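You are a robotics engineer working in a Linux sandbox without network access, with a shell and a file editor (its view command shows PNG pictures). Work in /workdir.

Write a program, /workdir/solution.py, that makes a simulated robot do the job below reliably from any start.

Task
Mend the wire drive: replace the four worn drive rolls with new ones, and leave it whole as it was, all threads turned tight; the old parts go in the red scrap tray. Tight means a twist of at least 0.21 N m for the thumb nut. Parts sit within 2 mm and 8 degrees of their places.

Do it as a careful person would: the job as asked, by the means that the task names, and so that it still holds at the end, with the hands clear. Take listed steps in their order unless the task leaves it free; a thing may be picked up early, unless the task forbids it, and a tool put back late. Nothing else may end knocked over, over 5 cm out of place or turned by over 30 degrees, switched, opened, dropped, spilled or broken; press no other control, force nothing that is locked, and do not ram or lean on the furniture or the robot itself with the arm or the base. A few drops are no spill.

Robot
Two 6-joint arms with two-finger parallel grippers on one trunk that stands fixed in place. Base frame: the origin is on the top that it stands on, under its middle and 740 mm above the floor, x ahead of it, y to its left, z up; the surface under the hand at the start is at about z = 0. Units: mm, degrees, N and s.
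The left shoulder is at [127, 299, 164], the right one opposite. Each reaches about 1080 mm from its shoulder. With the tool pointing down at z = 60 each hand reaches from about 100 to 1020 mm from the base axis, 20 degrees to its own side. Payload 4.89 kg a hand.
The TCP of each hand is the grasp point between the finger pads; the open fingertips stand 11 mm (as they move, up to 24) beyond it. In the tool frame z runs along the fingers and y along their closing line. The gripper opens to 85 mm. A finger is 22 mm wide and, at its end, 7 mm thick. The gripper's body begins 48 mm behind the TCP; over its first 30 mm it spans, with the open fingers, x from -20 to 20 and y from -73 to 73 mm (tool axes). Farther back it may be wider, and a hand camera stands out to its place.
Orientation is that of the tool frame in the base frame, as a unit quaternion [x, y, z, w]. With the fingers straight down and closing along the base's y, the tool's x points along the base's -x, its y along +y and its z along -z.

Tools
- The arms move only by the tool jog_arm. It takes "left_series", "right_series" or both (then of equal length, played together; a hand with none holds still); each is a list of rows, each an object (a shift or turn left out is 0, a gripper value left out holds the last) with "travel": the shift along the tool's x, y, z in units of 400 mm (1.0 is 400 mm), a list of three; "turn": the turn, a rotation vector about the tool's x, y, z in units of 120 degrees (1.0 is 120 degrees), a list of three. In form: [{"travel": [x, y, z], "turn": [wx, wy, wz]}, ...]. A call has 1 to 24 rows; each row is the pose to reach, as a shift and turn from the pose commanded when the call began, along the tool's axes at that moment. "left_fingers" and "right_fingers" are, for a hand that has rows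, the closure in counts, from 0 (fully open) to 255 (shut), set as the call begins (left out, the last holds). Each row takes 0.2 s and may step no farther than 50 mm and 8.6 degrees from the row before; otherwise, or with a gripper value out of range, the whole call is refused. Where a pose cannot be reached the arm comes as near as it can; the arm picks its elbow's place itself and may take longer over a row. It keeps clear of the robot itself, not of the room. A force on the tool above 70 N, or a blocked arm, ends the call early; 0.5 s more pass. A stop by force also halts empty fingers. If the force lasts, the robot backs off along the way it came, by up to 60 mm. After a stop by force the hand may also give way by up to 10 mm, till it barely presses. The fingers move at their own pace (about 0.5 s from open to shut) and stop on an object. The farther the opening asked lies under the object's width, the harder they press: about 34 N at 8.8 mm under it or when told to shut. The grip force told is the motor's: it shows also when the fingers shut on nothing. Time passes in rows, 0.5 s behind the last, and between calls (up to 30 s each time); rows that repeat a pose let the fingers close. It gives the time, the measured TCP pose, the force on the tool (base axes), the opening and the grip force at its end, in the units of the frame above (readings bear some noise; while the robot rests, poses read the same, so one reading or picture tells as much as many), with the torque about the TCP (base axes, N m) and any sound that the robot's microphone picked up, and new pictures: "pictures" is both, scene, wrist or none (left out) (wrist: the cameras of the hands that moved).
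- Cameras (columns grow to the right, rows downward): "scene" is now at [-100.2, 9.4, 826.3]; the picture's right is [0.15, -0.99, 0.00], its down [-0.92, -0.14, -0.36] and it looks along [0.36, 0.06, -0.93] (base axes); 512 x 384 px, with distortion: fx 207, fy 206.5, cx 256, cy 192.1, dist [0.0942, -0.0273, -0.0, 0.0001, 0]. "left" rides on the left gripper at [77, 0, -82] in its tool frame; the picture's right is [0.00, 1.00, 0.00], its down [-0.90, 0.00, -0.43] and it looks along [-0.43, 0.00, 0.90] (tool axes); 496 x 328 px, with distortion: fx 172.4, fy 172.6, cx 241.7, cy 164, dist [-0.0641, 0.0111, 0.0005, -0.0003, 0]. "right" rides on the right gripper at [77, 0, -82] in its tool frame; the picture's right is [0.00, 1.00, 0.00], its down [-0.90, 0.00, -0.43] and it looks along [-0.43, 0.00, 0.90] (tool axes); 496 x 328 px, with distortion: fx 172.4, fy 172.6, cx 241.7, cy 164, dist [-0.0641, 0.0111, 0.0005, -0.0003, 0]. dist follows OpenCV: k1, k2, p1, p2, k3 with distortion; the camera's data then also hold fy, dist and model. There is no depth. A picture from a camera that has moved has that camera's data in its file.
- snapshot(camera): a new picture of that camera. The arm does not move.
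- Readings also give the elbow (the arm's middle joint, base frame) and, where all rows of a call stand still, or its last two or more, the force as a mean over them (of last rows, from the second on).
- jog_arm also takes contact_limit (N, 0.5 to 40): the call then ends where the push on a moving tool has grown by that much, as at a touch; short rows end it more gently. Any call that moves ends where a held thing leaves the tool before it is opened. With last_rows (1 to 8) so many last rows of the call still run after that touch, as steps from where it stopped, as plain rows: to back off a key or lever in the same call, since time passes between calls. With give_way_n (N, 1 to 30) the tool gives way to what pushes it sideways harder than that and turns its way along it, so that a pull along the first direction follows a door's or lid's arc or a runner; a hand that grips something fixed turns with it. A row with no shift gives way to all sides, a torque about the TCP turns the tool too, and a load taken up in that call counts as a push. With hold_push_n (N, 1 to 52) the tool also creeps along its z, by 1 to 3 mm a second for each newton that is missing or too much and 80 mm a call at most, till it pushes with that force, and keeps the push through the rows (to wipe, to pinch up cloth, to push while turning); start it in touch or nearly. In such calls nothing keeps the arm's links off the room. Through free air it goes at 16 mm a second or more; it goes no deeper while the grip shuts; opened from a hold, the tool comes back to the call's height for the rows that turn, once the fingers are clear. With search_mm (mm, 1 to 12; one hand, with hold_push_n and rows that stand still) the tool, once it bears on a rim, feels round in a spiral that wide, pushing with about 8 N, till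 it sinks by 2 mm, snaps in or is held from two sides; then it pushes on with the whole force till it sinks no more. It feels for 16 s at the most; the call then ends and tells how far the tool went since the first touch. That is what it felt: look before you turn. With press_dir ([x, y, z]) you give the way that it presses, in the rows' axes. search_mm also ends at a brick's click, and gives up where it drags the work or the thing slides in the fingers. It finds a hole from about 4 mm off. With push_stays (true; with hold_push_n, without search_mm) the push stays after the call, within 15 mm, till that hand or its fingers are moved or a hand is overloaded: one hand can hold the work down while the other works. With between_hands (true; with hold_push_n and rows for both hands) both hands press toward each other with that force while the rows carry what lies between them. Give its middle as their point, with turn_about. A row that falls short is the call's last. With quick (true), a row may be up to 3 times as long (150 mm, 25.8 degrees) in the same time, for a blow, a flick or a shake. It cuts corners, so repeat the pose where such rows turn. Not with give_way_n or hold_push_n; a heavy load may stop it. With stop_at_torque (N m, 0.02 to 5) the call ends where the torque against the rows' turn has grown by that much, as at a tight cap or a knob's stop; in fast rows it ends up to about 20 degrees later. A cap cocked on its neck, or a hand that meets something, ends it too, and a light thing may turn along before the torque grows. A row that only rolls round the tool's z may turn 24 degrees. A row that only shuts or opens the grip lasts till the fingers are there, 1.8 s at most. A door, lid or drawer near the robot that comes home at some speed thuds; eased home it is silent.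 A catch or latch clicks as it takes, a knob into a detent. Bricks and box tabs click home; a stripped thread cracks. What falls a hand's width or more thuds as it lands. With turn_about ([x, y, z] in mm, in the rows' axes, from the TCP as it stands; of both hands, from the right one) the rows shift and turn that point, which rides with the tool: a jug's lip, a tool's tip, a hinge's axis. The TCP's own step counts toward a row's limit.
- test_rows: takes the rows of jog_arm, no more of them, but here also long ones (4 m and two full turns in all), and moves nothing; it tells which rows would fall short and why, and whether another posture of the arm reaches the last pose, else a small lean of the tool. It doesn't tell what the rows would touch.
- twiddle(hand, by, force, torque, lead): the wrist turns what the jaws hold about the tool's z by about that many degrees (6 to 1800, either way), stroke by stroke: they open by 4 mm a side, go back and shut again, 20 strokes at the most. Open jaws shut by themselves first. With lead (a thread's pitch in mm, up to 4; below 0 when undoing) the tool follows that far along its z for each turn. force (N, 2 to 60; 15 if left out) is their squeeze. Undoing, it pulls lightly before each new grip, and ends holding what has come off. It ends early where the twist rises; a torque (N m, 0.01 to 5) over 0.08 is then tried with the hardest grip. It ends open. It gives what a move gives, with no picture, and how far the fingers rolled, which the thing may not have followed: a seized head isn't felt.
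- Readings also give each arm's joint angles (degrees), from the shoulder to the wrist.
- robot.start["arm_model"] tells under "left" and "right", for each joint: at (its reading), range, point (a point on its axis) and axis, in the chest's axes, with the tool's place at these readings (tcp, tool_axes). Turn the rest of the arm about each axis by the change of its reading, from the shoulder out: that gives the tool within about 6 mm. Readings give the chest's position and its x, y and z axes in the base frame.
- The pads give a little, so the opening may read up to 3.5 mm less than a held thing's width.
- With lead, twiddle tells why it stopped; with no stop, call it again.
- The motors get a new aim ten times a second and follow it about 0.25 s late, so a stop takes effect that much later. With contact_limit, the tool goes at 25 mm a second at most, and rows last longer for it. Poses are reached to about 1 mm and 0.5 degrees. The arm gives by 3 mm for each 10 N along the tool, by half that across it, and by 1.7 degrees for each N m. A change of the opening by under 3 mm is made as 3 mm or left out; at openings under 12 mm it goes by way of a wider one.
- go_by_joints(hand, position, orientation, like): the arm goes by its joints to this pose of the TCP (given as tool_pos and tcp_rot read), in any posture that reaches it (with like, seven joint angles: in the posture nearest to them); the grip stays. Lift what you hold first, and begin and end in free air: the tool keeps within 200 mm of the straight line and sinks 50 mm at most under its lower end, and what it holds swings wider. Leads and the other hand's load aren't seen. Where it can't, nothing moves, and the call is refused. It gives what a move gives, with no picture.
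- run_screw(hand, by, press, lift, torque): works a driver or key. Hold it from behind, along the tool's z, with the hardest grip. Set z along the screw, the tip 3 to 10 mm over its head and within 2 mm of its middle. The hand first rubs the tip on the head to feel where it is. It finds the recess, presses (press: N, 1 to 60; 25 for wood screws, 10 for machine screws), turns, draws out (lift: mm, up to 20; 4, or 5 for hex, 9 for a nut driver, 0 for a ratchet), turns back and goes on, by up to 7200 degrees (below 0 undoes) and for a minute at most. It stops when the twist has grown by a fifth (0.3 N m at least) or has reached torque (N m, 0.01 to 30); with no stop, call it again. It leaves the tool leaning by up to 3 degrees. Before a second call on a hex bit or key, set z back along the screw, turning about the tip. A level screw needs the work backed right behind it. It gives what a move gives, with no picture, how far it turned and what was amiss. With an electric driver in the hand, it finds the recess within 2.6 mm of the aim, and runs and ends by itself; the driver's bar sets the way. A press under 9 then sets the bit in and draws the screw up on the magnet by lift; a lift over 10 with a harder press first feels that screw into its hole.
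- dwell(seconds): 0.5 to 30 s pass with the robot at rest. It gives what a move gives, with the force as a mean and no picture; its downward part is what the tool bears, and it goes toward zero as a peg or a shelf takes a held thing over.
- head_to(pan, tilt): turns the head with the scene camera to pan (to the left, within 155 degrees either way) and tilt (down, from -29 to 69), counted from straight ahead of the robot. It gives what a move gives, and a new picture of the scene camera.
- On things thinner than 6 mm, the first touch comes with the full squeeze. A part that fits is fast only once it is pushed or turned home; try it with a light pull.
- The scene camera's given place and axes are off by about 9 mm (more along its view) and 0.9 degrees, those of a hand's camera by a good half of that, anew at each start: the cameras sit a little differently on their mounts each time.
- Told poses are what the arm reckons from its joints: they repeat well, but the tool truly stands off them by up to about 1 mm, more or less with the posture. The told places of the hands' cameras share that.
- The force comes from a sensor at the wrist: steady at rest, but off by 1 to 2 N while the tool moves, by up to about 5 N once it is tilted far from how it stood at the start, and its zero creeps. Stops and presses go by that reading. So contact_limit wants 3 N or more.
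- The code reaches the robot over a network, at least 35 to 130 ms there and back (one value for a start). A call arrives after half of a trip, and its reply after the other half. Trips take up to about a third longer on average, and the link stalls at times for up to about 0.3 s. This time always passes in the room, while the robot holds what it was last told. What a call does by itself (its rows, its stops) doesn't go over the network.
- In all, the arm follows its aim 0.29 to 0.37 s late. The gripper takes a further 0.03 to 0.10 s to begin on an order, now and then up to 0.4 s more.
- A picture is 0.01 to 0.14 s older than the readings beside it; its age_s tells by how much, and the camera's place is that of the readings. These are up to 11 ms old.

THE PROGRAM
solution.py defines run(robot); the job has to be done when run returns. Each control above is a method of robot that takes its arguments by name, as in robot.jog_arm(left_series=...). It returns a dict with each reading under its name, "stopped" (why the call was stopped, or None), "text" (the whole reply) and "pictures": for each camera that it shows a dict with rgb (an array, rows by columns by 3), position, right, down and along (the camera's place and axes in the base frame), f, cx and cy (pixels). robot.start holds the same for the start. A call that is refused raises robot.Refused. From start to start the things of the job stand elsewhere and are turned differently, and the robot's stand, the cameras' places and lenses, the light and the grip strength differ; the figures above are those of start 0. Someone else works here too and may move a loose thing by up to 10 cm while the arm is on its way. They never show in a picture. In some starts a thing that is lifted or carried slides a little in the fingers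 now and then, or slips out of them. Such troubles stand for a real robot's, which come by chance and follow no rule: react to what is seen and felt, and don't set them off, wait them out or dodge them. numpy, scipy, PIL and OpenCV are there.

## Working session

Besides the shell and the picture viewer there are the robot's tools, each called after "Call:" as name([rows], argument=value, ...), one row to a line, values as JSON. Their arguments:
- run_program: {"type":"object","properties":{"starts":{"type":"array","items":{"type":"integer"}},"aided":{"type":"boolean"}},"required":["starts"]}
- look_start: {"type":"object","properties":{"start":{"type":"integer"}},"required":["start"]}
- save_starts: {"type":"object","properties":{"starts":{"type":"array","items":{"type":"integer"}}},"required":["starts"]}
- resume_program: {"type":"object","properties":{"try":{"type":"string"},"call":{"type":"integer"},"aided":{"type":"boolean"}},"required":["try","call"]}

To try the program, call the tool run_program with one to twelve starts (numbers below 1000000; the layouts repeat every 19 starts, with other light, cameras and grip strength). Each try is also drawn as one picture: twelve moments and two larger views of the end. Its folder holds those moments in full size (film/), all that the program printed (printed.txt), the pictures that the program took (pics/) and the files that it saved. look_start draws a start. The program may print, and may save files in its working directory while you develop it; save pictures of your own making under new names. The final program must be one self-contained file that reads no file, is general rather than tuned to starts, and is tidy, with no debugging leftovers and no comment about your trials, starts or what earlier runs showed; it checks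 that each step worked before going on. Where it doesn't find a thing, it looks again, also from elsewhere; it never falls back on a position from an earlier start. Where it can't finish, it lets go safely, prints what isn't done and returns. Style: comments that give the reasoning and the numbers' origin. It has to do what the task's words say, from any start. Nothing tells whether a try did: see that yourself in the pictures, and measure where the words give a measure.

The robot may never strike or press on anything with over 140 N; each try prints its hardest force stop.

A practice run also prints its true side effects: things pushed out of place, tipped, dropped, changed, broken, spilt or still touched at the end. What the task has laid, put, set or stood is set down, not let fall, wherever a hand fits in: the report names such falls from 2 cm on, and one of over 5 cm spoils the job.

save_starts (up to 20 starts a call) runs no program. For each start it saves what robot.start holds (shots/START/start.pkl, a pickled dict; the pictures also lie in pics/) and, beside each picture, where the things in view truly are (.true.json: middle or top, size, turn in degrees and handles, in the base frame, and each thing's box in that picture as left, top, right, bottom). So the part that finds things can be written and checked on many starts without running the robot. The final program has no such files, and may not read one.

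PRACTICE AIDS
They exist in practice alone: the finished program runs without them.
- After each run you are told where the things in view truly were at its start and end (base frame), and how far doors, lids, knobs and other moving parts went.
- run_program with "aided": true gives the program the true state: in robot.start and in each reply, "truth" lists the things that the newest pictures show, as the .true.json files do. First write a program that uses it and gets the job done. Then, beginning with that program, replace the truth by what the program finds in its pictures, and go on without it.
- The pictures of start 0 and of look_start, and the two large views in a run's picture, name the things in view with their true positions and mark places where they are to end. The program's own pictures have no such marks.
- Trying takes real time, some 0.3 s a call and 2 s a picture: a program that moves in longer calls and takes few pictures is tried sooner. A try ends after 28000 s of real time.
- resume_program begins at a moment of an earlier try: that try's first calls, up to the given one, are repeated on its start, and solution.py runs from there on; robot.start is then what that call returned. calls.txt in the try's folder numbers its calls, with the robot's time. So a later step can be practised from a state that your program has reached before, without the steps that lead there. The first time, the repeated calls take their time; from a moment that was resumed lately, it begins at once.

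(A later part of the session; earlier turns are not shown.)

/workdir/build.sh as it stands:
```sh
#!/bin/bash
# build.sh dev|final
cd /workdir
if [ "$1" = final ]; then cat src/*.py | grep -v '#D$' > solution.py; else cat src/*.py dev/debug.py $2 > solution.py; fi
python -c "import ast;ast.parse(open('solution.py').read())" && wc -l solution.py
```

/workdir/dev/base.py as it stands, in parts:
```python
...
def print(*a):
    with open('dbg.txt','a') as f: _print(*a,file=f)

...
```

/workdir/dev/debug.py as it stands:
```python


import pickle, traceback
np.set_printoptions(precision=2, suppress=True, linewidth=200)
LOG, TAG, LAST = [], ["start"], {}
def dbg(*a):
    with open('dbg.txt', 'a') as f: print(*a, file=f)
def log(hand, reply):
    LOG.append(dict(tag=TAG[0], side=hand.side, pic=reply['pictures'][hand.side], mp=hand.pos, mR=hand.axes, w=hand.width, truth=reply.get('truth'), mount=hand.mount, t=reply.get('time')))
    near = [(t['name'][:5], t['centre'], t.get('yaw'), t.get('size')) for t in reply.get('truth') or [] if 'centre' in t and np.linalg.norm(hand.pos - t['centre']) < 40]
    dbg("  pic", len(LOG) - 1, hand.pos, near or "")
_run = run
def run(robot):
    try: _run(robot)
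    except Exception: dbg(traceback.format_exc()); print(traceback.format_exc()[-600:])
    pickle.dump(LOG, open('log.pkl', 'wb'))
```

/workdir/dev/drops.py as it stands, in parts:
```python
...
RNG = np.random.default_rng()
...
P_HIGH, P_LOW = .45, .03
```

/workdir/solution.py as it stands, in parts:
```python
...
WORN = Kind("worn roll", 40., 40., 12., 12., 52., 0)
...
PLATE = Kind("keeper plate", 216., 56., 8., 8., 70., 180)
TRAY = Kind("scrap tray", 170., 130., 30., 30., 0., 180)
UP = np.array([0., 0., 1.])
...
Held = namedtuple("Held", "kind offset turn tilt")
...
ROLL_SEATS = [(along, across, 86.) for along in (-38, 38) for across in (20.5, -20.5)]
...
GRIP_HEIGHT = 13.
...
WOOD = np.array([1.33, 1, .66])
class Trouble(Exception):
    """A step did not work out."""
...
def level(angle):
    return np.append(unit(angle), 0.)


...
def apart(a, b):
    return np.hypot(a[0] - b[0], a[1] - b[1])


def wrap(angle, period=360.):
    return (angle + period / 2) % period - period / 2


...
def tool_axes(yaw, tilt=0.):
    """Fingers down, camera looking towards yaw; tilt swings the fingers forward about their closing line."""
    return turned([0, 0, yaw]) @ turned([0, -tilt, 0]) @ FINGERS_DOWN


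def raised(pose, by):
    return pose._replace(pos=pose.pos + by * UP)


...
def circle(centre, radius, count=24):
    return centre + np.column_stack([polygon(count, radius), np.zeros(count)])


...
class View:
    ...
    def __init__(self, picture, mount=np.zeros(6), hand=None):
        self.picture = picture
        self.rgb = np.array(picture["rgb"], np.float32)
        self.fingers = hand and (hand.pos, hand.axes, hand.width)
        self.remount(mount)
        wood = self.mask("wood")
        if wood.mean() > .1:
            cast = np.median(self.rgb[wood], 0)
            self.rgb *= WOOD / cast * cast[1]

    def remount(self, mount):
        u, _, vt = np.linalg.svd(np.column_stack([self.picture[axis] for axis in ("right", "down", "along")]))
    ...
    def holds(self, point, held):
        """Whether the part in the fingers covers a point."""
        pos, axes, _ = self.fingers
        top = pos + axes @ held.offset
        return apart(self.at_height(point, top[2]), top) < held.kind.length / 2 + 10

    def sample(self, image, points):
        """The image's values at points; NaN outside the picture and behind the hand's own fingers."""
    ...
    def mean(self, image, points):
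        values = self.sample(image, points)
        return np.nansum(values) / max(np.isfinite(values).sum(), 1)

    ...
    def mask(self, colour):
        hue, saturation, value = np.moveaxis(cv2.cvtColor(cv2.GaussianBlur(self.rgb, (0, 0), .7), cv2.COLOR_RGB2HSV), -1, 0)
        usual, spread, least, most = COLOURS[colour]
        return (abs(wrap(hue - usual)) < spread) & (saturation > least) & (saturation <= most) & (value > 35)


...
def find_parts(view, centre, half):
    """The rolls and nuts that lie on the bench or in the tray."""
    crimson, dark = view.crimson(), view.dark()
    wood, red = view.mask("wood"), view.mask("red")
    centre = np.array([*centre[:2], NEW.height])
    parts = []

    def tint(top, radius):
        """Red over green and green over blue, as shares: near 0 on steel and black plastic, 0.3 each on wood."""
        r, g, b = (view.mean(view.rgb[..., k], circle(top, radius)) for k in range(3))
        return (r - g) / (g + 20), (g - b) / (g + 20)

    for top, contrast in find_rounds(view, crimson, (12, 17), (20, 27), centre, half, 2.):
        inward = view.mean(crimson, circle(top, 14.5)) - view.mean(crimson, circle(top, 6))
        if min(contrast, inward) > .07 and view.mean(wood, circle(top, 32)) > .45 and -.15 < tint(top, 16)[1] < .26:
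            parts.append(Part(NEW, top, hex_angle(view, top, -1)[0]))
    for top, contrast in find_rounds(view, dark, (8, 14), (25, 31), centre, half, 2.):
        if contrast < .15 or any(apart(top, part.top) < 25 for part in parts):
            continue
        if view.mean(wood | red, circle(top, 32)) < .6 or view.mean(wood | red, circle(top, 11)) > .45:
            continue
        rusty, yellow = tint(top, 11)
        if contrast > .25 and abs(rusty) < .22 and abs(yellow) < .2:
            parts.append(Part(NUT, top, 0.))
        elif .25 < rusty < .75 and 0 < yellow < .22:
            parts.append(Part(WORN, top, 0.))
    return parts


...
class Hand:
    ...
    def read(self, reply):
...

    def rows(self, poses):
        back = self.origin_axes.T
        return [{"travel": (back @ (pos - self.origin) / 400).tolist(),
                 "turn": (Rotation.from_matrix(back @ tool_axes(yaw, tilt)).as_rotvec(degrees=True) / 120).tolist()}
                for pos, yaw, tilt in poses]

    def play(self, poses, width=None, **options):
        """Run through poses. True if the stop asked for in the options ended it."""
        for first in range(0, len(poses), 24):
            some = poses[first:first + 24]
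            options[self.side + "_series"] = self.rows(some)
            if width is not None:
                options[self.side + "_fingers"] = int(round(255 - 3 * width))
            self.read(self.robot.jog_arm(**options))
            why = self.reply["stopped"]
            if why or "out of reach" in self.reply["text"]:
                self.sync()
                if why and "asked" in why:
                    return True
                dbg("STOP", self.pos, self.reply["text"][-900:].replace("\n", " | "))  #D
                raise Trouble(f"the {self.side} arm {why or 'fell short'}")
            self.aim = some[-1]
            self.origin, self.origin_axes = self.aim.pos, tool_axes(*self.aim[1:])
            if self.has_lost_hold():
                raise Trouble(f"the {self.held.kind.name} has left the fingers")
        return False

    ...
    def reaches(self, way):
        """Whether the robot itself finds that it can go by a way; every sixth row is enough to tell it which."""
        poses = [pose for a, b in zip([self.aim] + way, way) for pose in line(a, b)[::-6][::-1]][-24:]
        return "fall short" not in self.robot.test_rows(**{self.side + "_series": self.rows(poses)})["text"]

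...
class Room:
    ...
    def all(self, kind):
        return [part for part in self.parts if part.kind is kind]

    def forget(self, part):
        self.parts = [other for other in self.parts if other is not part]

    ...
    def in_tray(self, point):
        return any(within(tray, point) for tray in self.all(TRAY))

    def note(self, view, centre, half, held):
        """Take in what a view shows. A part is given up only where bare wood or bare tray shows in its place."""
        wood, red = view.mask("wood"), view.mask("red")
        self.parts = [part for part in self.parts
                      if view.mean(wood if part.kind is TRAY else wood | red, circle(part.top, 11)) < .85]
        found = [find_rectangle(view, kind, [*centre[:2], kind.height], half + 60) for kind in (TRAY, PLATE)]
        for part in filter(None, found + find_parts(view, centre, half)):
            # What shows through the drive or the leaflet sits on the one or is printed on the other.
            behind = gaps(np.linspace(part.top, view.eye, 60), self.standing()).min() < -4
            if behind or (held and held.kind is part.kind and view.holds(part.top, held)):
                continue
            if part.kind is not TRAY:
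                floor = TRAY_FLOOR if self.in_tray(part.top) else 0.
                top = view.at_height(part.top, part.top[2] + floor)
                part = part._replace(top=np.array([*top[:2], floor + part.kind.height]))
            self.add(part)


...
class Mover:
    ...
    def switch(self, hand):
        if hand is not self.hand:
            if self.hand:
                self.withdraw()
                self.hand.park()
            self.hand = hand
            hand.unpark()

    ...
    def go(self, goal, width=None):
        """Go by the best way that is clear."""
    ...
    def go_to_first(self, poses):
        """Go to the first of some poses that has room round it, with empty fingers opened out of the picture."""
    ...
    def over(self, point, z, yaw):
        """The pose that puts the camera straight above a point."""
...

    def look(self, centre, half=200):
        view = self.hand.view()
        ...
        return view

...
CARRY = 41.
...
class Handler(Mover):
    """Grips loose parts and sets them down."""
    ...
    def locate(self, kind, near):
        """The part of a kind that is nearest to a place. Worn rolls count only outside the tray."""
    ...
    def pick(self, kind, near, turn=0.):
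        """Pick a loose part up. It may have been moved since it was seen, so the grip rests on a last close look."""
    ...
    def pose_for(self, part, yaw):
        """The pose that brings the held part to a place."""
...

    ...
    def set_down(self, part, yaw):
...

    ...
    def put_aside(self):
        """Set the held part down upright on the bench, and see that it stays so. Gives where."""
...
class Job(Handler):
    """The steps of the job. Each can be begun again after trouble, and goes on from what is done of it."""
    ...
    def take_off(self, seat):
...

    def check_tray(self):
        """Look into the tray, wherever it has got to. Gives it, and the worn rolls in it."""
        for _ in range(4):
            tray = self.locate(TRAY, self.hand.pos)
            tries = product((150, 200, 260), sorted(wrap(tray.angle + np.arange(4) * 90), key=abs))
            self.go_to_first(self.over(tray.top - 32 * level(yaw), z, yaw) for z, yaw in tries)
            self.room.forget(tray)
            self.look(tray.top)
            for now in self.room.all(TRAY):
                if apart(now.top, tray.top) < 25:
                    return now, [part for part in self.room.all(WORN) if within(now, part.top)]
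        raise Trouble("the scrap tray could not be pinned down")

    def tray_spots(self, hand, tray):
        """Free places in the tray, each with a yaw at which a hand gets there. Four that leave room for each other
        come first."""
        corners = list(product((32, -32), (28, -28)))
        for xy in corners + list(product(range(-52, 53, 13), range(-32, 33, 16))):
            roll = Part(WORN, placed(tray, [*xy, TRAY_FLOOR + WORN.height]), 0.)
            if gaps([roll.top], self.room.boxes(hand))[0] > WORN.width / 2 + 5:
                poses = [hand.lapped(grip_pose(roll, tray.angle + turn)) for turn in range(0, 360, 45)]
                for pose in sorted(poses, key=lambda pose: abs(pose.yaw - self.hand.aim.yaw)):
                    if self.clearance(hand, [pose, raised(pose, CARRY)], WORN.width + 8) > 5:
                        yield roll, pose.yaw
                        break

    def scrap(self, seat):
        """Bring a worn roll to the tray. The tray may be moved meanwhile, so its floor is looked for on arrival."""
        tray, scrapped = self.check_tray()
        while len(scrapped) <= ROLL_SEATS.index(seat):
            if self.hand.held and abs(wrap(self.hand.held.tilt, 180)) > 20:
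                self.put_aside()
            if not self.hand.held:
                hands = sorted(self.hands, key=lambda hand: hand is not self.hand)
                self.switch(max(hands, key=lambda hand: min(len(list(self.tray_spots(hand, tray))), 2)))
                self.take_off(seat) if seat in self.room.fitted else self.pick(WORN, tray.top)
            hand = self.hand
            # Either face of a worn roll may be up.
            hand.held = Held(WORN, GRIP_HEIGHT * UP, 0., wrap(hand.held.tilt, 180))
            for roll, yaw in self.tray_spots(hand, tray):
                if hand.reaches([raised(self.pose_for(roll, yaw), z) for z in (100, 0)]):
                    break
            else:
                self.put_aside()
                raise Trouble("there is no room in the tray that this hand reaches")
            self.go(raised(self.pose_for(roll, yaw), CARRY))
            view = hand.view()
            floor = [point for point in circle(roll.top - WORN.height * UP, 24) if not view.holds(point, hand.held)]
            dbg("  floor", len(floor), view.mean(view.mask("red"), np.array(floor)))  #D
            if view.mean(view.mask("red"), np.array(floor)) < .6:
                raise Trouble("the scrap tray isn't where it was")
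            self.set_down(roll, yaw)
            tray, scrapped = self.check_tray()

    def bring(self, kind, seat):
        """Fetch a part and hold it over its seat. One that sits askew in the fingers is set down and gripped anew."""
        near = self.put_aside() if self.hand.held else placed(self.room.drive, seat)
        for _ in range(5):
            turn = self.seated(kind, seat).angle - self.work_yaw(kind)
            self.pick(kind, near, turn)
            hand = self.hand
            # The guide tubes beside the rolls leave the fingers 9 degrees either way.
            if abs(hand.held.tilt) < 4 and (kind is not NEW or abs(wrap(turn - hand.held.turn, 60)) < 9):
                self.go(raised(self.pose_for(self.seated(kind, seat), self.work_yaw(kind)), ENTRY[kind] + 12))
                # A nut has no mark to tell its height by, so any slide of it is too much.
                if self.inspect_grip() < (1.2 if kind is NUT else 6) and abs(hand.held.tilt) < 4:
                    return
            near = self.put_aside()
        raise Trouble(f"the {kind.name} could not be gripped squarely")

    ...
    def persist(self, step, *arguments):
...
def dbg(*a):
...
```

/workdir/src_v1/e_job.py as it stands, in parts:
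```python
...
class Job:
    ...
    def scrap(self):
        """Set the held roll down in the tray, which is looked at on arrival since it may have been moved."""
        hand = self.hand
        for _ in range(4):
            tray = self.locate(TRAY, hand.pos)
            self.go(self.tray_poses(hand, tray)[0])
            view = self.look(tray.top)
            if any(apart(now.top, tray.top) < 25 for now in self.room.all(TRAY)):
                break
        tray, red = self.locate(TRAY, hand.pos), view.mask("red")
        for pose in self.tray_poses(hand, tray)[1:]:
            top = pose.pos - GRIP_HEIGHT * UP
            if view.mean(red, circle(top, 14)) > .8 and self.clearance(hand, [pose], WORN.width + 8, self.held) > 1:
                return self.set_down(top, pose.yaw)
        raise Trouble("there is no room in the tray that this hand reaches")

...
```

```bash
        misses = [(0, 0, 0), (0, 0, swing), (0, 0, -swing)] + [(*xy, 0) for xy in [*polygon(4, 1.5), *polygon(8, 3)]]
        for dx, dy, turn in misses:
            pose = self.pose_for(part._replace(top=part.top + [dx, dy, 0]), yaw + turn)
            hand.move(raised(pose, ENTRY[kind] + 4), 10)
            hand.trim()
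            hand.move(raised(pose, -4), 1.2, contact_limit=5)
            high = hand.pos[2] - pose.pos[2]
            dbg("  seat", kind.name, (round(float(dx), 1), round(float(dy), 1), turn), hand.pos - pose.pos, round(hand.yaw - pose.yaw, 2))  #D
            if 1.5 < high < {NEW: 10.5, PLATE: 16, NUT: 0}[kind]:
                wiggle = [Pose(raised(pose, high).pos + .7 * level(a), pose.yaw + swing * unit(a)[1], pose.tilt)
                          for a in range(30, 720, 45)]
                hand.play(wiggle + [raised(pose, high)] * 2, hold_push_n=6)
                hand.sync()
                high = hand.pos[2] - pose.pos[2]
                dbg("  wiggled", hand.pos - pose.pos)  #D
            if high < 1.7:
                return
            hand.move(raised(pose, ENTRY[kind] + 4), 6)
            self.inspect_grip()
        raise Trouble(f"the {kind.name} does not go onto its seat")

    def fit(self, kind, seat):
        self.bring(kind, seat)
        self.lower_onto(seat)
        hand, part = self.hand, self.seated(kind, seat)
        hand.play([hand.aim] * 5, hold_push_n=12)
        hand.sync()
        self.release()
        seen = measure(hand.view(), part, hand.yaw, loose=True)
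        if not seen or np.linalg.norm(seen.top - part.top) > 3:
            raise self.lose(kind, part.top, "doesn't sit in its place")
        self.room.fitted[seat] = kind

    def screw_on(self, seat):
        if seat not in self.room.fitted:
            start = (*seat[:2], seat[2] + THREAD_LENGTH)
            self.bring(NUT, start)
            self.lower_onto(start)
            self.hand.held = None
            self.room.fitted[seat] = NUT
        hand = self.hand
        for _ in range(4):
            if hand.twiddle(by=1800, force=20, lead=THREAD_PITCH, torque=.35):
                break
        pose = grip_pose(self.seated(NUT, seat), self.work_yaw(NUT) + 15)
        hand.move(pose, width=NUT.opening)
        zero = hand.twist
        hand.fingers(23)
        for step in range(1, 17):
            hand.move(pose._replace(yaw=pose.yaw - 2 * step))
            dbg("  twist", round(hand.twist - zero, 3), hand.width)  #D
            if hand.twist - zero > .25:
                break
        hand.fingers(NUT.opening)
        hand.move(raised(hand.aim, 30), 15)
        hand.view()

    def back_off(self):
        """After trouble: note whether the part has slipped out, and rise clear of whatever is round the fingers."""
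        hand = self.hand
        hand.read(self.robot.dwell(seconds=1))
        hand.sync()
        if hand.has_lost_hold():
            self.astray, hand.held = (hand.held.kind, hand.pos), None
        elif hand.held:
            self.astray = None
        if not hand.held:
            hand.fingers(min(hand.width + 8, 85))
        if hand.pos[2] < 170:
            hand.move(raised(hand.aim, 45), 5, contact_limit=15)

    def persist(self, step, *arguments):
        for tries_left in range(10, -1, -1):
            dbg("STEP", step.__name__, [getattr(a, "name", a) for a in arguments], round(self.hand.reply["time"]))  #D
            TAG[0] = step.__name__  #D
            try:
                if self.astray:
                    self.retrieve()
                return step(*arguments)
            except (Trouble, self.robot.Refused) as trouble:
                dbg("TROUBLE", trouble)  #D
                if not tries_left:
                    raise
                self.back_off()

    def mend(self):
        self.get_bearings()
        for seat in NUT_SEATS + [PLATE_SEAT]:
            self.persist(self.remove, seat)
        self.persist(self.read_shafts)
        for seat in ROLL_SEATS:
            self.persist(self.scrap, seat)
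        for seat in ROLL_SEATS:
            self.persist(self.fit, NEW, seat)
        self.persist(self.fit, PLATE, PLATE_SEAT)
        for seat in NUT_SEATS:
            self.persist(self.screw_on, seat)
        self.withdraw()


def run(robot):
    job = Job(robot)
    try:
        job.mend()
        print("done")
    except Trouble as trouble:
        print("Not finished:", trouble)
E
python - <<'E'
def sub(f,a,b,n=1):
    s=open(f).read(); assert s.count(a)>=1,(f,a); open(f,'w').write(s.replace(a,b,n))
A,B='/workdir/src/a_head.py','/workdir/src/b_see.py'
sub(A,'from itertools','from contextlib import suppress\nfrom itertools')
sub(B,'''        raise Trouble("the keeper plate isn't seen from close by")''','        return None')
sub(B,'''    if share < .45:
        raise Trouble("the hand camera could not be calibrated")
    return fit[:6], Part(PLATE, np.append(fit[6:8], PLATE_TOP), fit[8])''','''    return (fit[:6], Part(PLATE, np.append(fit[6:8], PLATE_TOP), fit[8])) if share > .45 else None''')
sub(B,'''from views of the keeper plate in its place."""''','''from views of the keeper plate in its place; or None."""''')
sub(B,'''def measure(view, part, yaw=0., tilt=0., loose=False):
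    """Fit a part's outline to a close view. Gives the part and its tilt, or None where it isn't there.

    Only a loose part, one that may have slid between fingers at that yaw, is free in its height and tilt."""''','''def measure(view, part, yaw=0., loose=False):
    """Fit a part's outline to a close view. Gives the part as it is, or None where it isn't there.

    Only a loose part, one that may have slid between fingers at that yaw, is free in its height and lean."""''')
sub(B,'[*part.top, part.angle, tilt], spread','[*part.top, part.angle, lean(part, yaw)], spread')
sub(B,'''    return Part(kind, fit[:3], hex_angle(view, fit[:3], -1)[0] if kind is NEW else fit[3]), fit[4]''','''    angle = hex_angle(view, fit[:3], -1)[0] if kind is NEW else fit[3]
    return Part(kind, fit[:3], angle, -tool_axes(yaw, fit[4])[:, 2])''')
E
cat > dev/cheat.py <<'E'

# truth-based stand-in for the stray search; records the views that the real one would get
NAMES = {NEW: 'new drive roll', WORN: 'worn drive roll', NUT: 'thumb nut', PLATE: 'keeper plate'}
def true_stray(self, kind, n):
    room = self.room
    known = [middle(p) for p in room.all(kind)] + [placed(room.drive, s) - 6 * UP for s, k in room.fitted.items() if k is kind]
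    now = [t for l in LOG[n:] for t in l.get('truth') or [] if 'centre' in t and t['name'] == NAMES[kind]]
    now = [t for t in now if t['centre'][2] > 0 and all(np.linalg.norm(k - t['centre']) > 10 for k in known)]
    return now[-1] if now else None
def record(self, kind, near, n, t, m):
    room = self.room
    CASES.append(dict(kind=kind.name, near=np.array(near), t=t, far=LOG[n:m], close=LOG[m:], drive=tuple(room.drive[1:3]), fitted={s: k.name for s, k in room.fitted.items()},
                      parts=[(p.kind.name, p.top, p.angle) for p in room.parts], fixed={k: [tuple(b) for b in v] for k, v in room.fixed.items()}))
    pickle.dump(CASES, open('cases.pkl', 'wb'))
CASES = []
def cheat_search(self, kind, near):
    n = len(LOG)
    for spot in [near] + [placed(self.room.drive, [*xy, 0]) for xy in ((0, 130), (-230, 0), (230, 0), (0, -150))]:
        self.look_from_all_sides(spot, 110, 220)
        t = true_stray(self, kind, n)
        if t: break
    else:
        raise RuntimeError("LOST " + kind.name)
    m, c = len(LOG), np.array(t['centre'], float)
    dbg("LIES", kind.name, t['centre'], 'tilt', t['tilt'], 'from drive', (c - self.room.drive.top)[:2].round(), 'flew', round(apart(c, near)))
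    self.look_from_all_sides(c + RNG.uniform(-8, 8, 3), 90, c[2] + (130 if kind is PLATE else 65))
    t = true_stray(self, kind, m) or t
    c = np.array(t['centre'], float)
    record(self, kind, near, n, t, m)
    normal = turned(t['tilt'] * level(t['yaw'] + 90 * (kind is PLATE) + RNG.choice([0, 180]))) @ UP
    return Part(kind, c + normal * kind.height / 2, t['yaw'] + 90 * (kind is not PLATE), normal)
E
cat > dev/drops.py <<'E'

# practice only: opens the fingers now and then during a carry
RNG = np.random.default_rng()
_play, BUDGET = Hand.play, [14]
def dropping_play(self, poses, width=None, **options):
    if self.held and width is None and not options and BUDGET[0] > 0 and poses[0].pos[2] > 55:
        high = poses[0].pos[2] > 110 and apart(poses[-1].pos, self.aim.pos) > 20
        if RNG.random() < (P_HIGH if high else P_LOW):
            BUDGET[0] -= 1
            share = RNG.random()
            cut = Pose(*(a + (b - a) * share for a, b in zip(self.aim, poses[-1])))
            held, self.held = self.held, None
            _play(self, line(self.aim, cut))
            _play(self, line(cut, poses[-1], 25)[:1] * 2, held.kind.width + 8)
            _play(self, [raised(self.aim, 20)])
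            _play(self, [self.aim], held.kind.width - 10)
            self.held = held
            dbg("DROP", held.kind.name, cut.pos)
            raise Trouble("practice drop")
    return _play(self, poses, width, **options)
Hand.play = dropping_play
P_HIGH, P_LOW = .45, .03
E
echo "Handler.search = cheat_search" > dev/use_cheat.py
./build.sh dev "dev/cheat.py dev/drops.py dev/use_cheat.py"; python -m pyflakes solution.py 2>/dev/null | head
```

```text
1429 solution.py
```

```bash
cd /workdir && cat > dev/ed.py <<'E'
import glob
def path(k): return glob.glob(f'/workdir/src/{k}_*.py')[0] if len(k)==1 else k
def sub(k,a,b,n=1):
    f=path(k); s=open(f).read(); assert s.count(a)>=1,(f,a); open(f,'w').write(s.replace(a,b,n))
def cut(k,a,b,new):
    f=path(k); s=open(f).read(); i=s.index(a); j=s.index(b,i) if b else len(s); open(f,'w').write(s[:i]+new+s[j:])
E
cd dev && python - <<'E'
from ed import *
sub('d','''    def note(''','''    def is_bare(self, points, radius):
        """Whether the overviews show nothing but wood round some points of the bench."""
        rims = np.vstack([circle(point, r) for point in points for r in (radius / 3, radius)])
        return np.any([view.sample(view.wood, rims) > .5 for view in self.overviews], 0).all()

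    def note(''')
sub('b','''            self.rgb *= WOOD / cast * cast[1]
''','''            self.rgb *= WOOD / cast * cast[1]
        self.wood, self.red = self.mask("wood"), self.mask("red")
''')
sub('b','''    wood, red = view.mask("wood"), view.mask("red")''','''    wood, red = view.wood, view.red''')
sub('d','''        wood, red = view.mask("wood"), view.mask("red")''','''        wood, red = view.wood, view.red''')
cut('g','    def check_tray','    def tray_spots','''    def check_tray(self):
        """Look into the tray, wherever it has got to."""
        for _ in range(4):
            tray = self.locate(TRAY, self.hand.pos)
            tries = product((150, 200, 260), sorted(wrap(tray.angle + np.arange(4) * 90), key=abs))
            self.go_to_first(self.over(tray.top - 32 * level(yaw), z, yaw) for z, yaw in tries)
            self.room.forget(tray)
            self.look(tray.top)
            if any(apart(now.top, tray.top) < 25 for now in self.room.all(TRAY)):
                return
        raise Trouble("the scrap tray could not be pinned down")

''')
cut('g','    def scrap(','    def bring','''    def put_in_tray(self):
        """The tray may be moved while the hand is on its way, so its floor is looked for on arrival."""
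        hand = self.hand
        # Either face of a worn roll may be up.
        hand.held = Held(WORN, GRIP_HEIGHT * UP, 0., wrap(hand.held.tilt, 180))
        for roll, yaw in self.tray_spots(hand):
            pose = self.pose_for(roll, yaw)
            if hand.reaches([raised(pose, 100), pose]):
                self.go(raised(pose, CARRY))
                view = hand.view()
                floor = [p for p in circle(roll.top - WORN.height * UP, 24) if not view.holds(p, hand.held)]
                dbg("  floor", len(floor), view.mean(view.red, np.array(floor)))  #D
                if view.mean(view.red, np.array(floor)) > .6:
                    self.set_down(roll, yaw)
                return self.check_tray()
        self.put_aside()

    def scrap(self, seat):
        """Bring the worn roll from a seat to the tray, where those of the seats before it are to lie too."""
        room = self.room
        for _ in range(6):
            if self.hand.held and abs(wrap(self.hand.held.tilt, 180)) > 20:
                self.put_aside()
            if not self.hand.held:
                scrapped = sum(room.in_tray(part.top) for part in room.all(WORN))
                if room.fitted.get(seat) is not WORN and scrapped > ROLL_SEATS.index(seat):
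                    return
                self.switch(max(self.hands, key=lambda hand: (any(self.tray_spots(hand)), hand is self.hand)))
                self.take_off(seat) if room.fitted.get(seat) is WORN else self.pick(WORN, self.hand.pos)
            self.put_in_tray()
        raise Trouble("the worn roll could not be put in the tray")

''')
sub('g','def tray_spots(self, hand, tray):','def tray_spots(self, hand):')
sub('g','''        corners = list(product((32, -32), (28, -28)))
''','''        tray = self.locate(TRAY, hand.pos)
        corners = list(product((32, -32), (28, -28)))
''')
sub('g','''        self.persist(self.read_shafts)
''','''        self.persist(self.read_shafts)
        self.persist(self.check_tray)
''')
E
cd .. && ./build.sh dev "dev/cheat.py dev/drops.py dev/use_cheat.py"; python -m pyflakes solution.py | head -5
```

```text
1440 solution.py
python3.13: No module named pyflakes
```

Call:
run_program(starts=[3,7,12], aided=true)

```text
start 3: the program ran to its end; ended at 593 s after 240 calls; force stops 0; side effects: wd nut0 on the floor; picture: runs/015_start3/film.png
truly, at the start (base frame, mm): new drive roll middle [321.0, 291.0, 6.0], turned 99.0 degrees; new drive roll middle [161.0, 69.0, 6.0], turned -85.0 degrees; new drive roll middle [387.0, 348.0, 6.0], turned -67.0 degrees; new drive roll middle [119.0, 151.0, 6.0], turned -176.0 degrees; keeper plate middle [300.0, 70.0, 91.0], turned -90.0 degrees; thumb nut middle [300.0, 162.0, 104.0], turned -90.0 degrees; thumb nut middle [300.0, -22.0, 104.0], turned -90.0 degrees; worn drive roll middle [279.0, 108.0, 80.0], turned -90.0 degrees; worn drive roll middle [279.0, 32.0, 80.0], turned -90.0 degrees; worn drive roll middle [320.0, 108.0, 80.0], turned -90.0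 degrees; worn drive roll middle [320.0, 32.0, 80.0], turned -90.0 degrees; red scrap tray top [232.0, -152.0, 4.0], turned -90.0 degrees; leaflet middle [563.0, 123.0, 133.0], turned -79.0 degrees; corner block middle [482.0, -355.0, 22.0], turned -90.0 degrees
truly, at the end (base frame, mm): new drive roll middle [321.0, 291.0, 6.0], turned 99.0 degrees; new drive roll middle [161.0, 69.0, 6.0], turned -85.0 degrees; new drive roll middle [387.0, 348.0, 6.0], turned -67.0 degrees; new drive roll middle [117.0, 150.0, 6.0], turned -177.0 degrees; keeper plate middle [300.0, 70.0, 91.0], turned -90.0 degrees; thumb nut middle [57.0, -1205.0, -725.0], turned -80.0 degrees; thumb nut middle [195.0, 10.0, 9.0], turned -45.0 degrees; worn drive roll middle [279.0, 108.0, 80.0], turned -90.0 degrees; worn drive roll middle [279.0, 32.0, 80.0], turned -90.0 degrees; worn drive roll middle [320.0, 108.0, 80.0], turned -90.0 degrees; worn drive roll middle [320.0, 32.0, 80.0], turned -90.0 degrees; red scrap tray top [232.0, -152.0, 4.0], turned -90.0 degrees; leaflet middle [563.0, 123.0, 133.0], turned -79.0 degrees; red scrap tray middle [232.0, -152.0, 15.0], turned -90.0 degrees
Traceback (most recent call last):
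  File "solution.py", line 1384, in run
    try: _run(robot)
         ~~~~^^^^^^^
  File "solution.py", line 1367, in run
    job.mend()
    ~~~~~~~~^^
  File "solution.py", line 1351, in mend
    self.persist(self.remove, seat)
    ~~~~~~~~~~~~^^^^^^^^^^^^^^^^^^^
  File "solution.py", line 1340, in persist
    self.retrieve()
    ~~~~~~~~~~~~~^^
  File "solution.py", line 1104, in retrieve
    part = self.search(kind, near)
  File "solution.py", line 1409, in cheat_search
    raise RuntimeError("LOST " + kind.name)
RuntimeError: LOST thumb nut

start 7: the program ran to its end; ended at 44 s after 43 calls; force stops 0; side effects: none; picture: runs/015_start7/film.png
truly, at the start (base frame, mm): new drive roll middle [329.0, 203.0, 6.0], turned -1.0 degrees; new drive roll middle [436.0, 142.0, 6.0], turned 179.0 degrees; new drive roll middle [446.0, 71.0, 6.0], turned -146.0 degrees; new drive roll middle [107.0, 39.0, 6.0], turned -125.0 degrees; keeper plate middle [300.0, -30.0, 91.0], turned -90.0 degrees; thumb nut middle [300.0, 62.0, 104.0], turned -90.0 degrees; thumb nut middle [300.0, -122.0, 104.0], turned -90.0 degrees; worn drive roll middle [279.0, 8.0, 80.0], turned -90.0 degrees; worn drive roll middle [279.0, -68.0, 80.0], turned -90.0 degrees; worn drive roll middle [320.0, 8.0, 80.0], turned -90.0 degrees; worn drive roll middle [320.0, -68.0, 80.0], turned -90.0 degrees; red scrap tray top [311.0, -261.0, 4.0], turned -116.0 degrees; leaflet middle [599.0, -71.0, 133.0], turned -94.0 degrees; red scrap tray middle [311.0, -261.0, 15.0], turned -116.0 degrees; corner block middle [482.0, -455.0, 22.0], turned -90.0 degrees; corner block middle [377.0, -455.0, 22.0], turned -90.0 degrees
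truly, at the end (base frame, mm): new drive roll middle [329.0, 203.0, 6.0], turned -1.0 degrees; new drive roll middle [446.0, 71.0, 6.0], turned -146.0 degrees; new drive roll middle [107.0, 39.0, 6.0], turned -125.0 degrees; keeper plate middle [300.0, -30.0, 91.0], turned -90.0 degrees; thumb nut middle [300.0, 62.0, 104.0], turned -90.0 degrees; thumb nut middle [300.0, -122.0, 104.0], turned -90.0 degrees; worn drive roll middle [279.0, 8.0, 80.0], turned -90.0 degrees; worn drive roll middle [279.0, -68.0, 80.0], turned -90.0 degrees; worn drive roll middle [320.0, 8.0, 80.0], turned -90.0 degrees; worn drive roll middle [320.0, -68.0, 80.0], turned -90.0 degrees; red scrap tray top [311.0, -261.0, 4.0], turned -116.0 degrees; red scrap tray middle [311.0, -261.0, 15.0], turned -116.0 degrees; leaflet middle [599.0, -71.0, 133.0], turned -94.0 degrees; stop pin middle [290.0, -424.0, 30.0], turned 90.0 degrees; thick washer middle [227.0, -440.0, 4.0], turned 90.0 degrees
Not finished: there is no clear way

start 12: the program ran to its end; ended at 446 s after 237 calls; force stops 0; side effects: none; picture: runs/015_start12/film.png
truly, at the start (base frame, mm): new drive roll middle [195.0, 337.0, 6.0], turned 30.0 degrees; new drive roll middle [370.0, 318.0, 6.0], turned -104.0 degrees; new drive roll middle [292.0, 282.0, 6.0], turned 80.0 degrees; new drive roll middle [114.0, 82.0, 6.0], turned -23.0 degrees; keeper plate middle [250.0, 70.0, 91.0], turned -90.0 degrees; thumb nut middle [250.0, 162.0, 104.0], turned -90.0 degrees; thumb nut middle [250.0, -22.0, 104.0], turned -90.0 degrees; worn drive roll middle [229.0, 108.0, 80.0], turned -90.0 degrees; worn drive roll middle [229.0, 32.0, 80.0], turned -90.0 degrees; worn drive roll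 middle [270.0, 108.0, 80.0], turned -90.0 degrees; worn drive roll middle [270.0, 32.0, 80.0], turned -90.0 degrees; red scrap tray top [204.0, -170.0, 4.0], turned -100.0 degrees; leaflet middle [547.0, 177.0, 133.0], turned -98.0 degrees; red scrap tray middle [204.0, -170.0, 15.0], turned -100.0 degrees
truly, at the end (base frame, mm): new drive roll middle [195.0, 337.0, 6.0], turned 30.0 degrees; new drive roll middle [370.0, 318.0, 6.0], turned -104.0 degrees; new drive roll middle [292.0, 282.0, 6.0], turned 80.0 degrees; new drive roll middle [114.0, 82.0, 6.0], turned -23.0 degrees; keeper plate middle [250.0, 70.0, 91.0], turned -90.0 degrees; thumb nut middle [250.0, 162.0, 104.0], turned -90.0 degrees; thumb nut middle [28.0, -42.0, 15.0], turned -166.0 degrees; worn drive roll middle [229.0, 108.0, 80.0], turned -90.0 degrees; worn drive roll middle [229.0, 32.0, 80.0], turned -90.0 degrees; worn drive roll middle [270.0, 108.0, 80.0], turned -90.0 degrees; worn drive roll middle [270.0, 32.0, 80.0], turned -90.0 degrees; red scrap tray top [204.0, -170.0, 4.0], turned -100.0 degrees; red scrap tray middle [204.0, -170.0, 15.0], turned -100.0 degrees; leaflet middle [547.0, 177.0, 133.0], turned -98.0 degrees
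Not finished: no hand can get at the thumb nut
```

```bash
cd /workdir && for s in 3 12; do echo == $s; grep "DROP\|LIES\|TROUBLE\|grip\|grasp\|set down\|measure" runs/015_start$s/dbg.txt | cut -c1-130 | uniq | head -24; done; tail -7 runs/015_start7/dbg.txt | cut -c1-200
```

```text
== 3
DROP thumb nut [280.89 -21.72 148.  ]
TROUBLE practice drop
LIES thumb nut [281.0, -22.0, 104.0] tilt 0 from drive [-19. -92.] flew 22
  grip right 20 [281. -22. 126.] 146 0 294
  grasp thumb nut [0.1 0.  0.6] 28.8
  set down [ 0.48  0.38 -0.3 ] 0
  measure thumb nut [195.7   10.29  18.     0.    -0.  ] 0.85
DROP thumb nut [258.7  161.85 151.4 ]
TROUBLE practice drop
== 12
DROP thumb nut [192.38 -22.   149.2 ]
TROUBLE practice drop
LIES thumb nut [28.0, -42.0, 15.0] tilt 90 from drive [-223. -112.] flew 152
TROUBLE no hand can get at the thumb nut
LIES thumb nut [28.0, -42.0, 15.0] tilt 90 from drive [-223. -112.] flew 9
TROUBLE no hand can get at the thumb nut
LIES thumb nut [28.0, -42.0, 15.0] tilt 90 from drive [-223. -112.] flew 9
TROUBLE no hand can get at the thumb nut
LIES thumb nut [28.0, -42.0, 15.0] tilt 90 from drive [-223. -112.] flew 9
TROUBLE no hand can get at the thumb nut
LIES thumb nut [28.0, -42.0, 15.0] tilt 90 from drive [-223. -112.] flew 9
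TROUBLE no hand can get at the thumb nut
LIES thumb nut [28.0, -42.0, 15.0] tilt 90 from drive [-223. -112.] flew 9
TROUBLE no hand can get at the thumb nut
LIES thumb nut [28.0, -42.0, 15.0] tilt 90 from drive [-223. -112.] flew 9
TROUBLE no hand can get at the thumb nut
LIES thumb nut [28.0, -42.0, 15.0] tilt 90 from drive [-223. -112.] flew 9
TROUBLE no hand can get at the thumb nut
LIES thumb nut [28.0, -42.0, 15.0] tilt 90 from drive [-223. -112.] flew 9
TROUBLE no hand can get at the thumb nut
LIES thumb nut [28.0, -42.0, 15.0] tilt 90 from drive [-223. -112.] flew 9
TROUBLE no hand can get at the thumb nut
  pic 4 [381.7  39.3 159.5] 
  go l [(305, -38, 160, -90)] 0 [76.6, 53.6]
  pic 5 [305.2 -38.2 159.5] 
  go l [(228, -33, 160, -180)] 0 [53.6, 58.1]
  pic 6 [227.7 -32.8 159.8] 
calibrate [ -0.5   -0.05  -2.41   0.53   0.3    0.72 299.83 -29.88  89.92] 0.64 6
  go l [(300, -30, 300, 0)] 0 [64.0, 140.6]
```

```bash
cd /workdir && cat > dev/lint.py <<'E'
import symtable,builtins,sys,re
src=open('/workdir/solution.py').read(); top=symtable.symtable(src,'s','exec')
defined={s.get_name() for s in top.get_symbols() if s.is_assigned() or s.is_imported() or s.is_namespace()}|set(dir(builtins))
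def walk(t):
    for s in t.get_symbols():
        if s.is_global() and s.is_referenced() and s.get_name() not in defined: print('undefined',s.get_name(),t.get_name())
        if len(sys.argv)>1 and t.get_type()=='function' and s.is_local() and not s.is_referenced() and s.get_name() not in ('_','self','.0') and not any(s.get_name() in [x.get_name() for x in c.get_symbols()] for c in t.get_children()): print('unused local',s.get_name(),t.get_name())
    for c in t.get_children(): walk(c)
walk(top)
if len(sys.argv)>1:
    for n in set(re.findall(r'def (\w+)',src))|{s.get_name() for s in top.get_symbols() if s.is_assigned() or s.is_imported()}:
        if len(re.findall(r'\b'+n+r'\b',src))<2: print('unused',n)
    for i,l in enumerate(src.split('\n')):
        if len(l)>120: print('long',i+1,len(l),l.strip()[:50])
E
cat >> build.sh <<'E'
if [ "$1" = final ]; then python dev/lint.py all; else python dev/lint.py; fi
E
cd dev && python - <<'E'
from ed import *
cut('c','    def rows(','    def play(','''    def rows(self, poses):
        back, turn, rows = self.origin_axes.T, np.zeros(3), []
        for pos, yaw, tilt in poses:
            # Past half a turn, the rotation vector has to go on the same way round.
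            short = Rotation.from_matrix(back @ tool_axes(yaw, tilt)).as_rotvec(degrees=True)
            long = short * (1 - 360 / max(np.linalg.norm(short), 1))
            turn = long if np.linalg.norm(long - turn) + 90 < np.linalg.norm(short - turn) else short
            rows.append({"travel": (back @ (pos - self.origin) / 400).tolist(), "turn": (turn / 120).tolist()})
        return rows

''')
sub('drops.py','if RNG.random() < (P_HIGH if high else P_LOW):','if RNG.random() < (P_HIGH * (TAG[0] != "remove" or self.held.kind is PLATE) if high else P_LOW):')
open('drops.py','a').write('''
_persist, _retrieve = Job.persist, Handler.retrieve
def strict_retrieve(self):
    try: _retrieve(self)
    except Trouble as e:
        if "no hand" in str(e) or "is lost" in str(e): raise RuntimeError(str(e))
        raise
def skipping_persist(self, step, *a):
    try: _persist(self, step, *a)
    except RuntimeError as e:
        print("SKIP", e); dbg("SKIP", e); self.astray = None
Job.persist, Handler.retrieve = skipping_persist, strict_retrieve
''')
sub('debug.py','print(traceback.format_exc()[-600:])','print(traceback.format_exc()[-300:])')
E
cd .. && ./build.sh dev "dev/cheat.py dev/drops.py dev/use_cheat.py"
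```

```text
1456 solution.py
undefined suspects search
undefined fit_stray search
```

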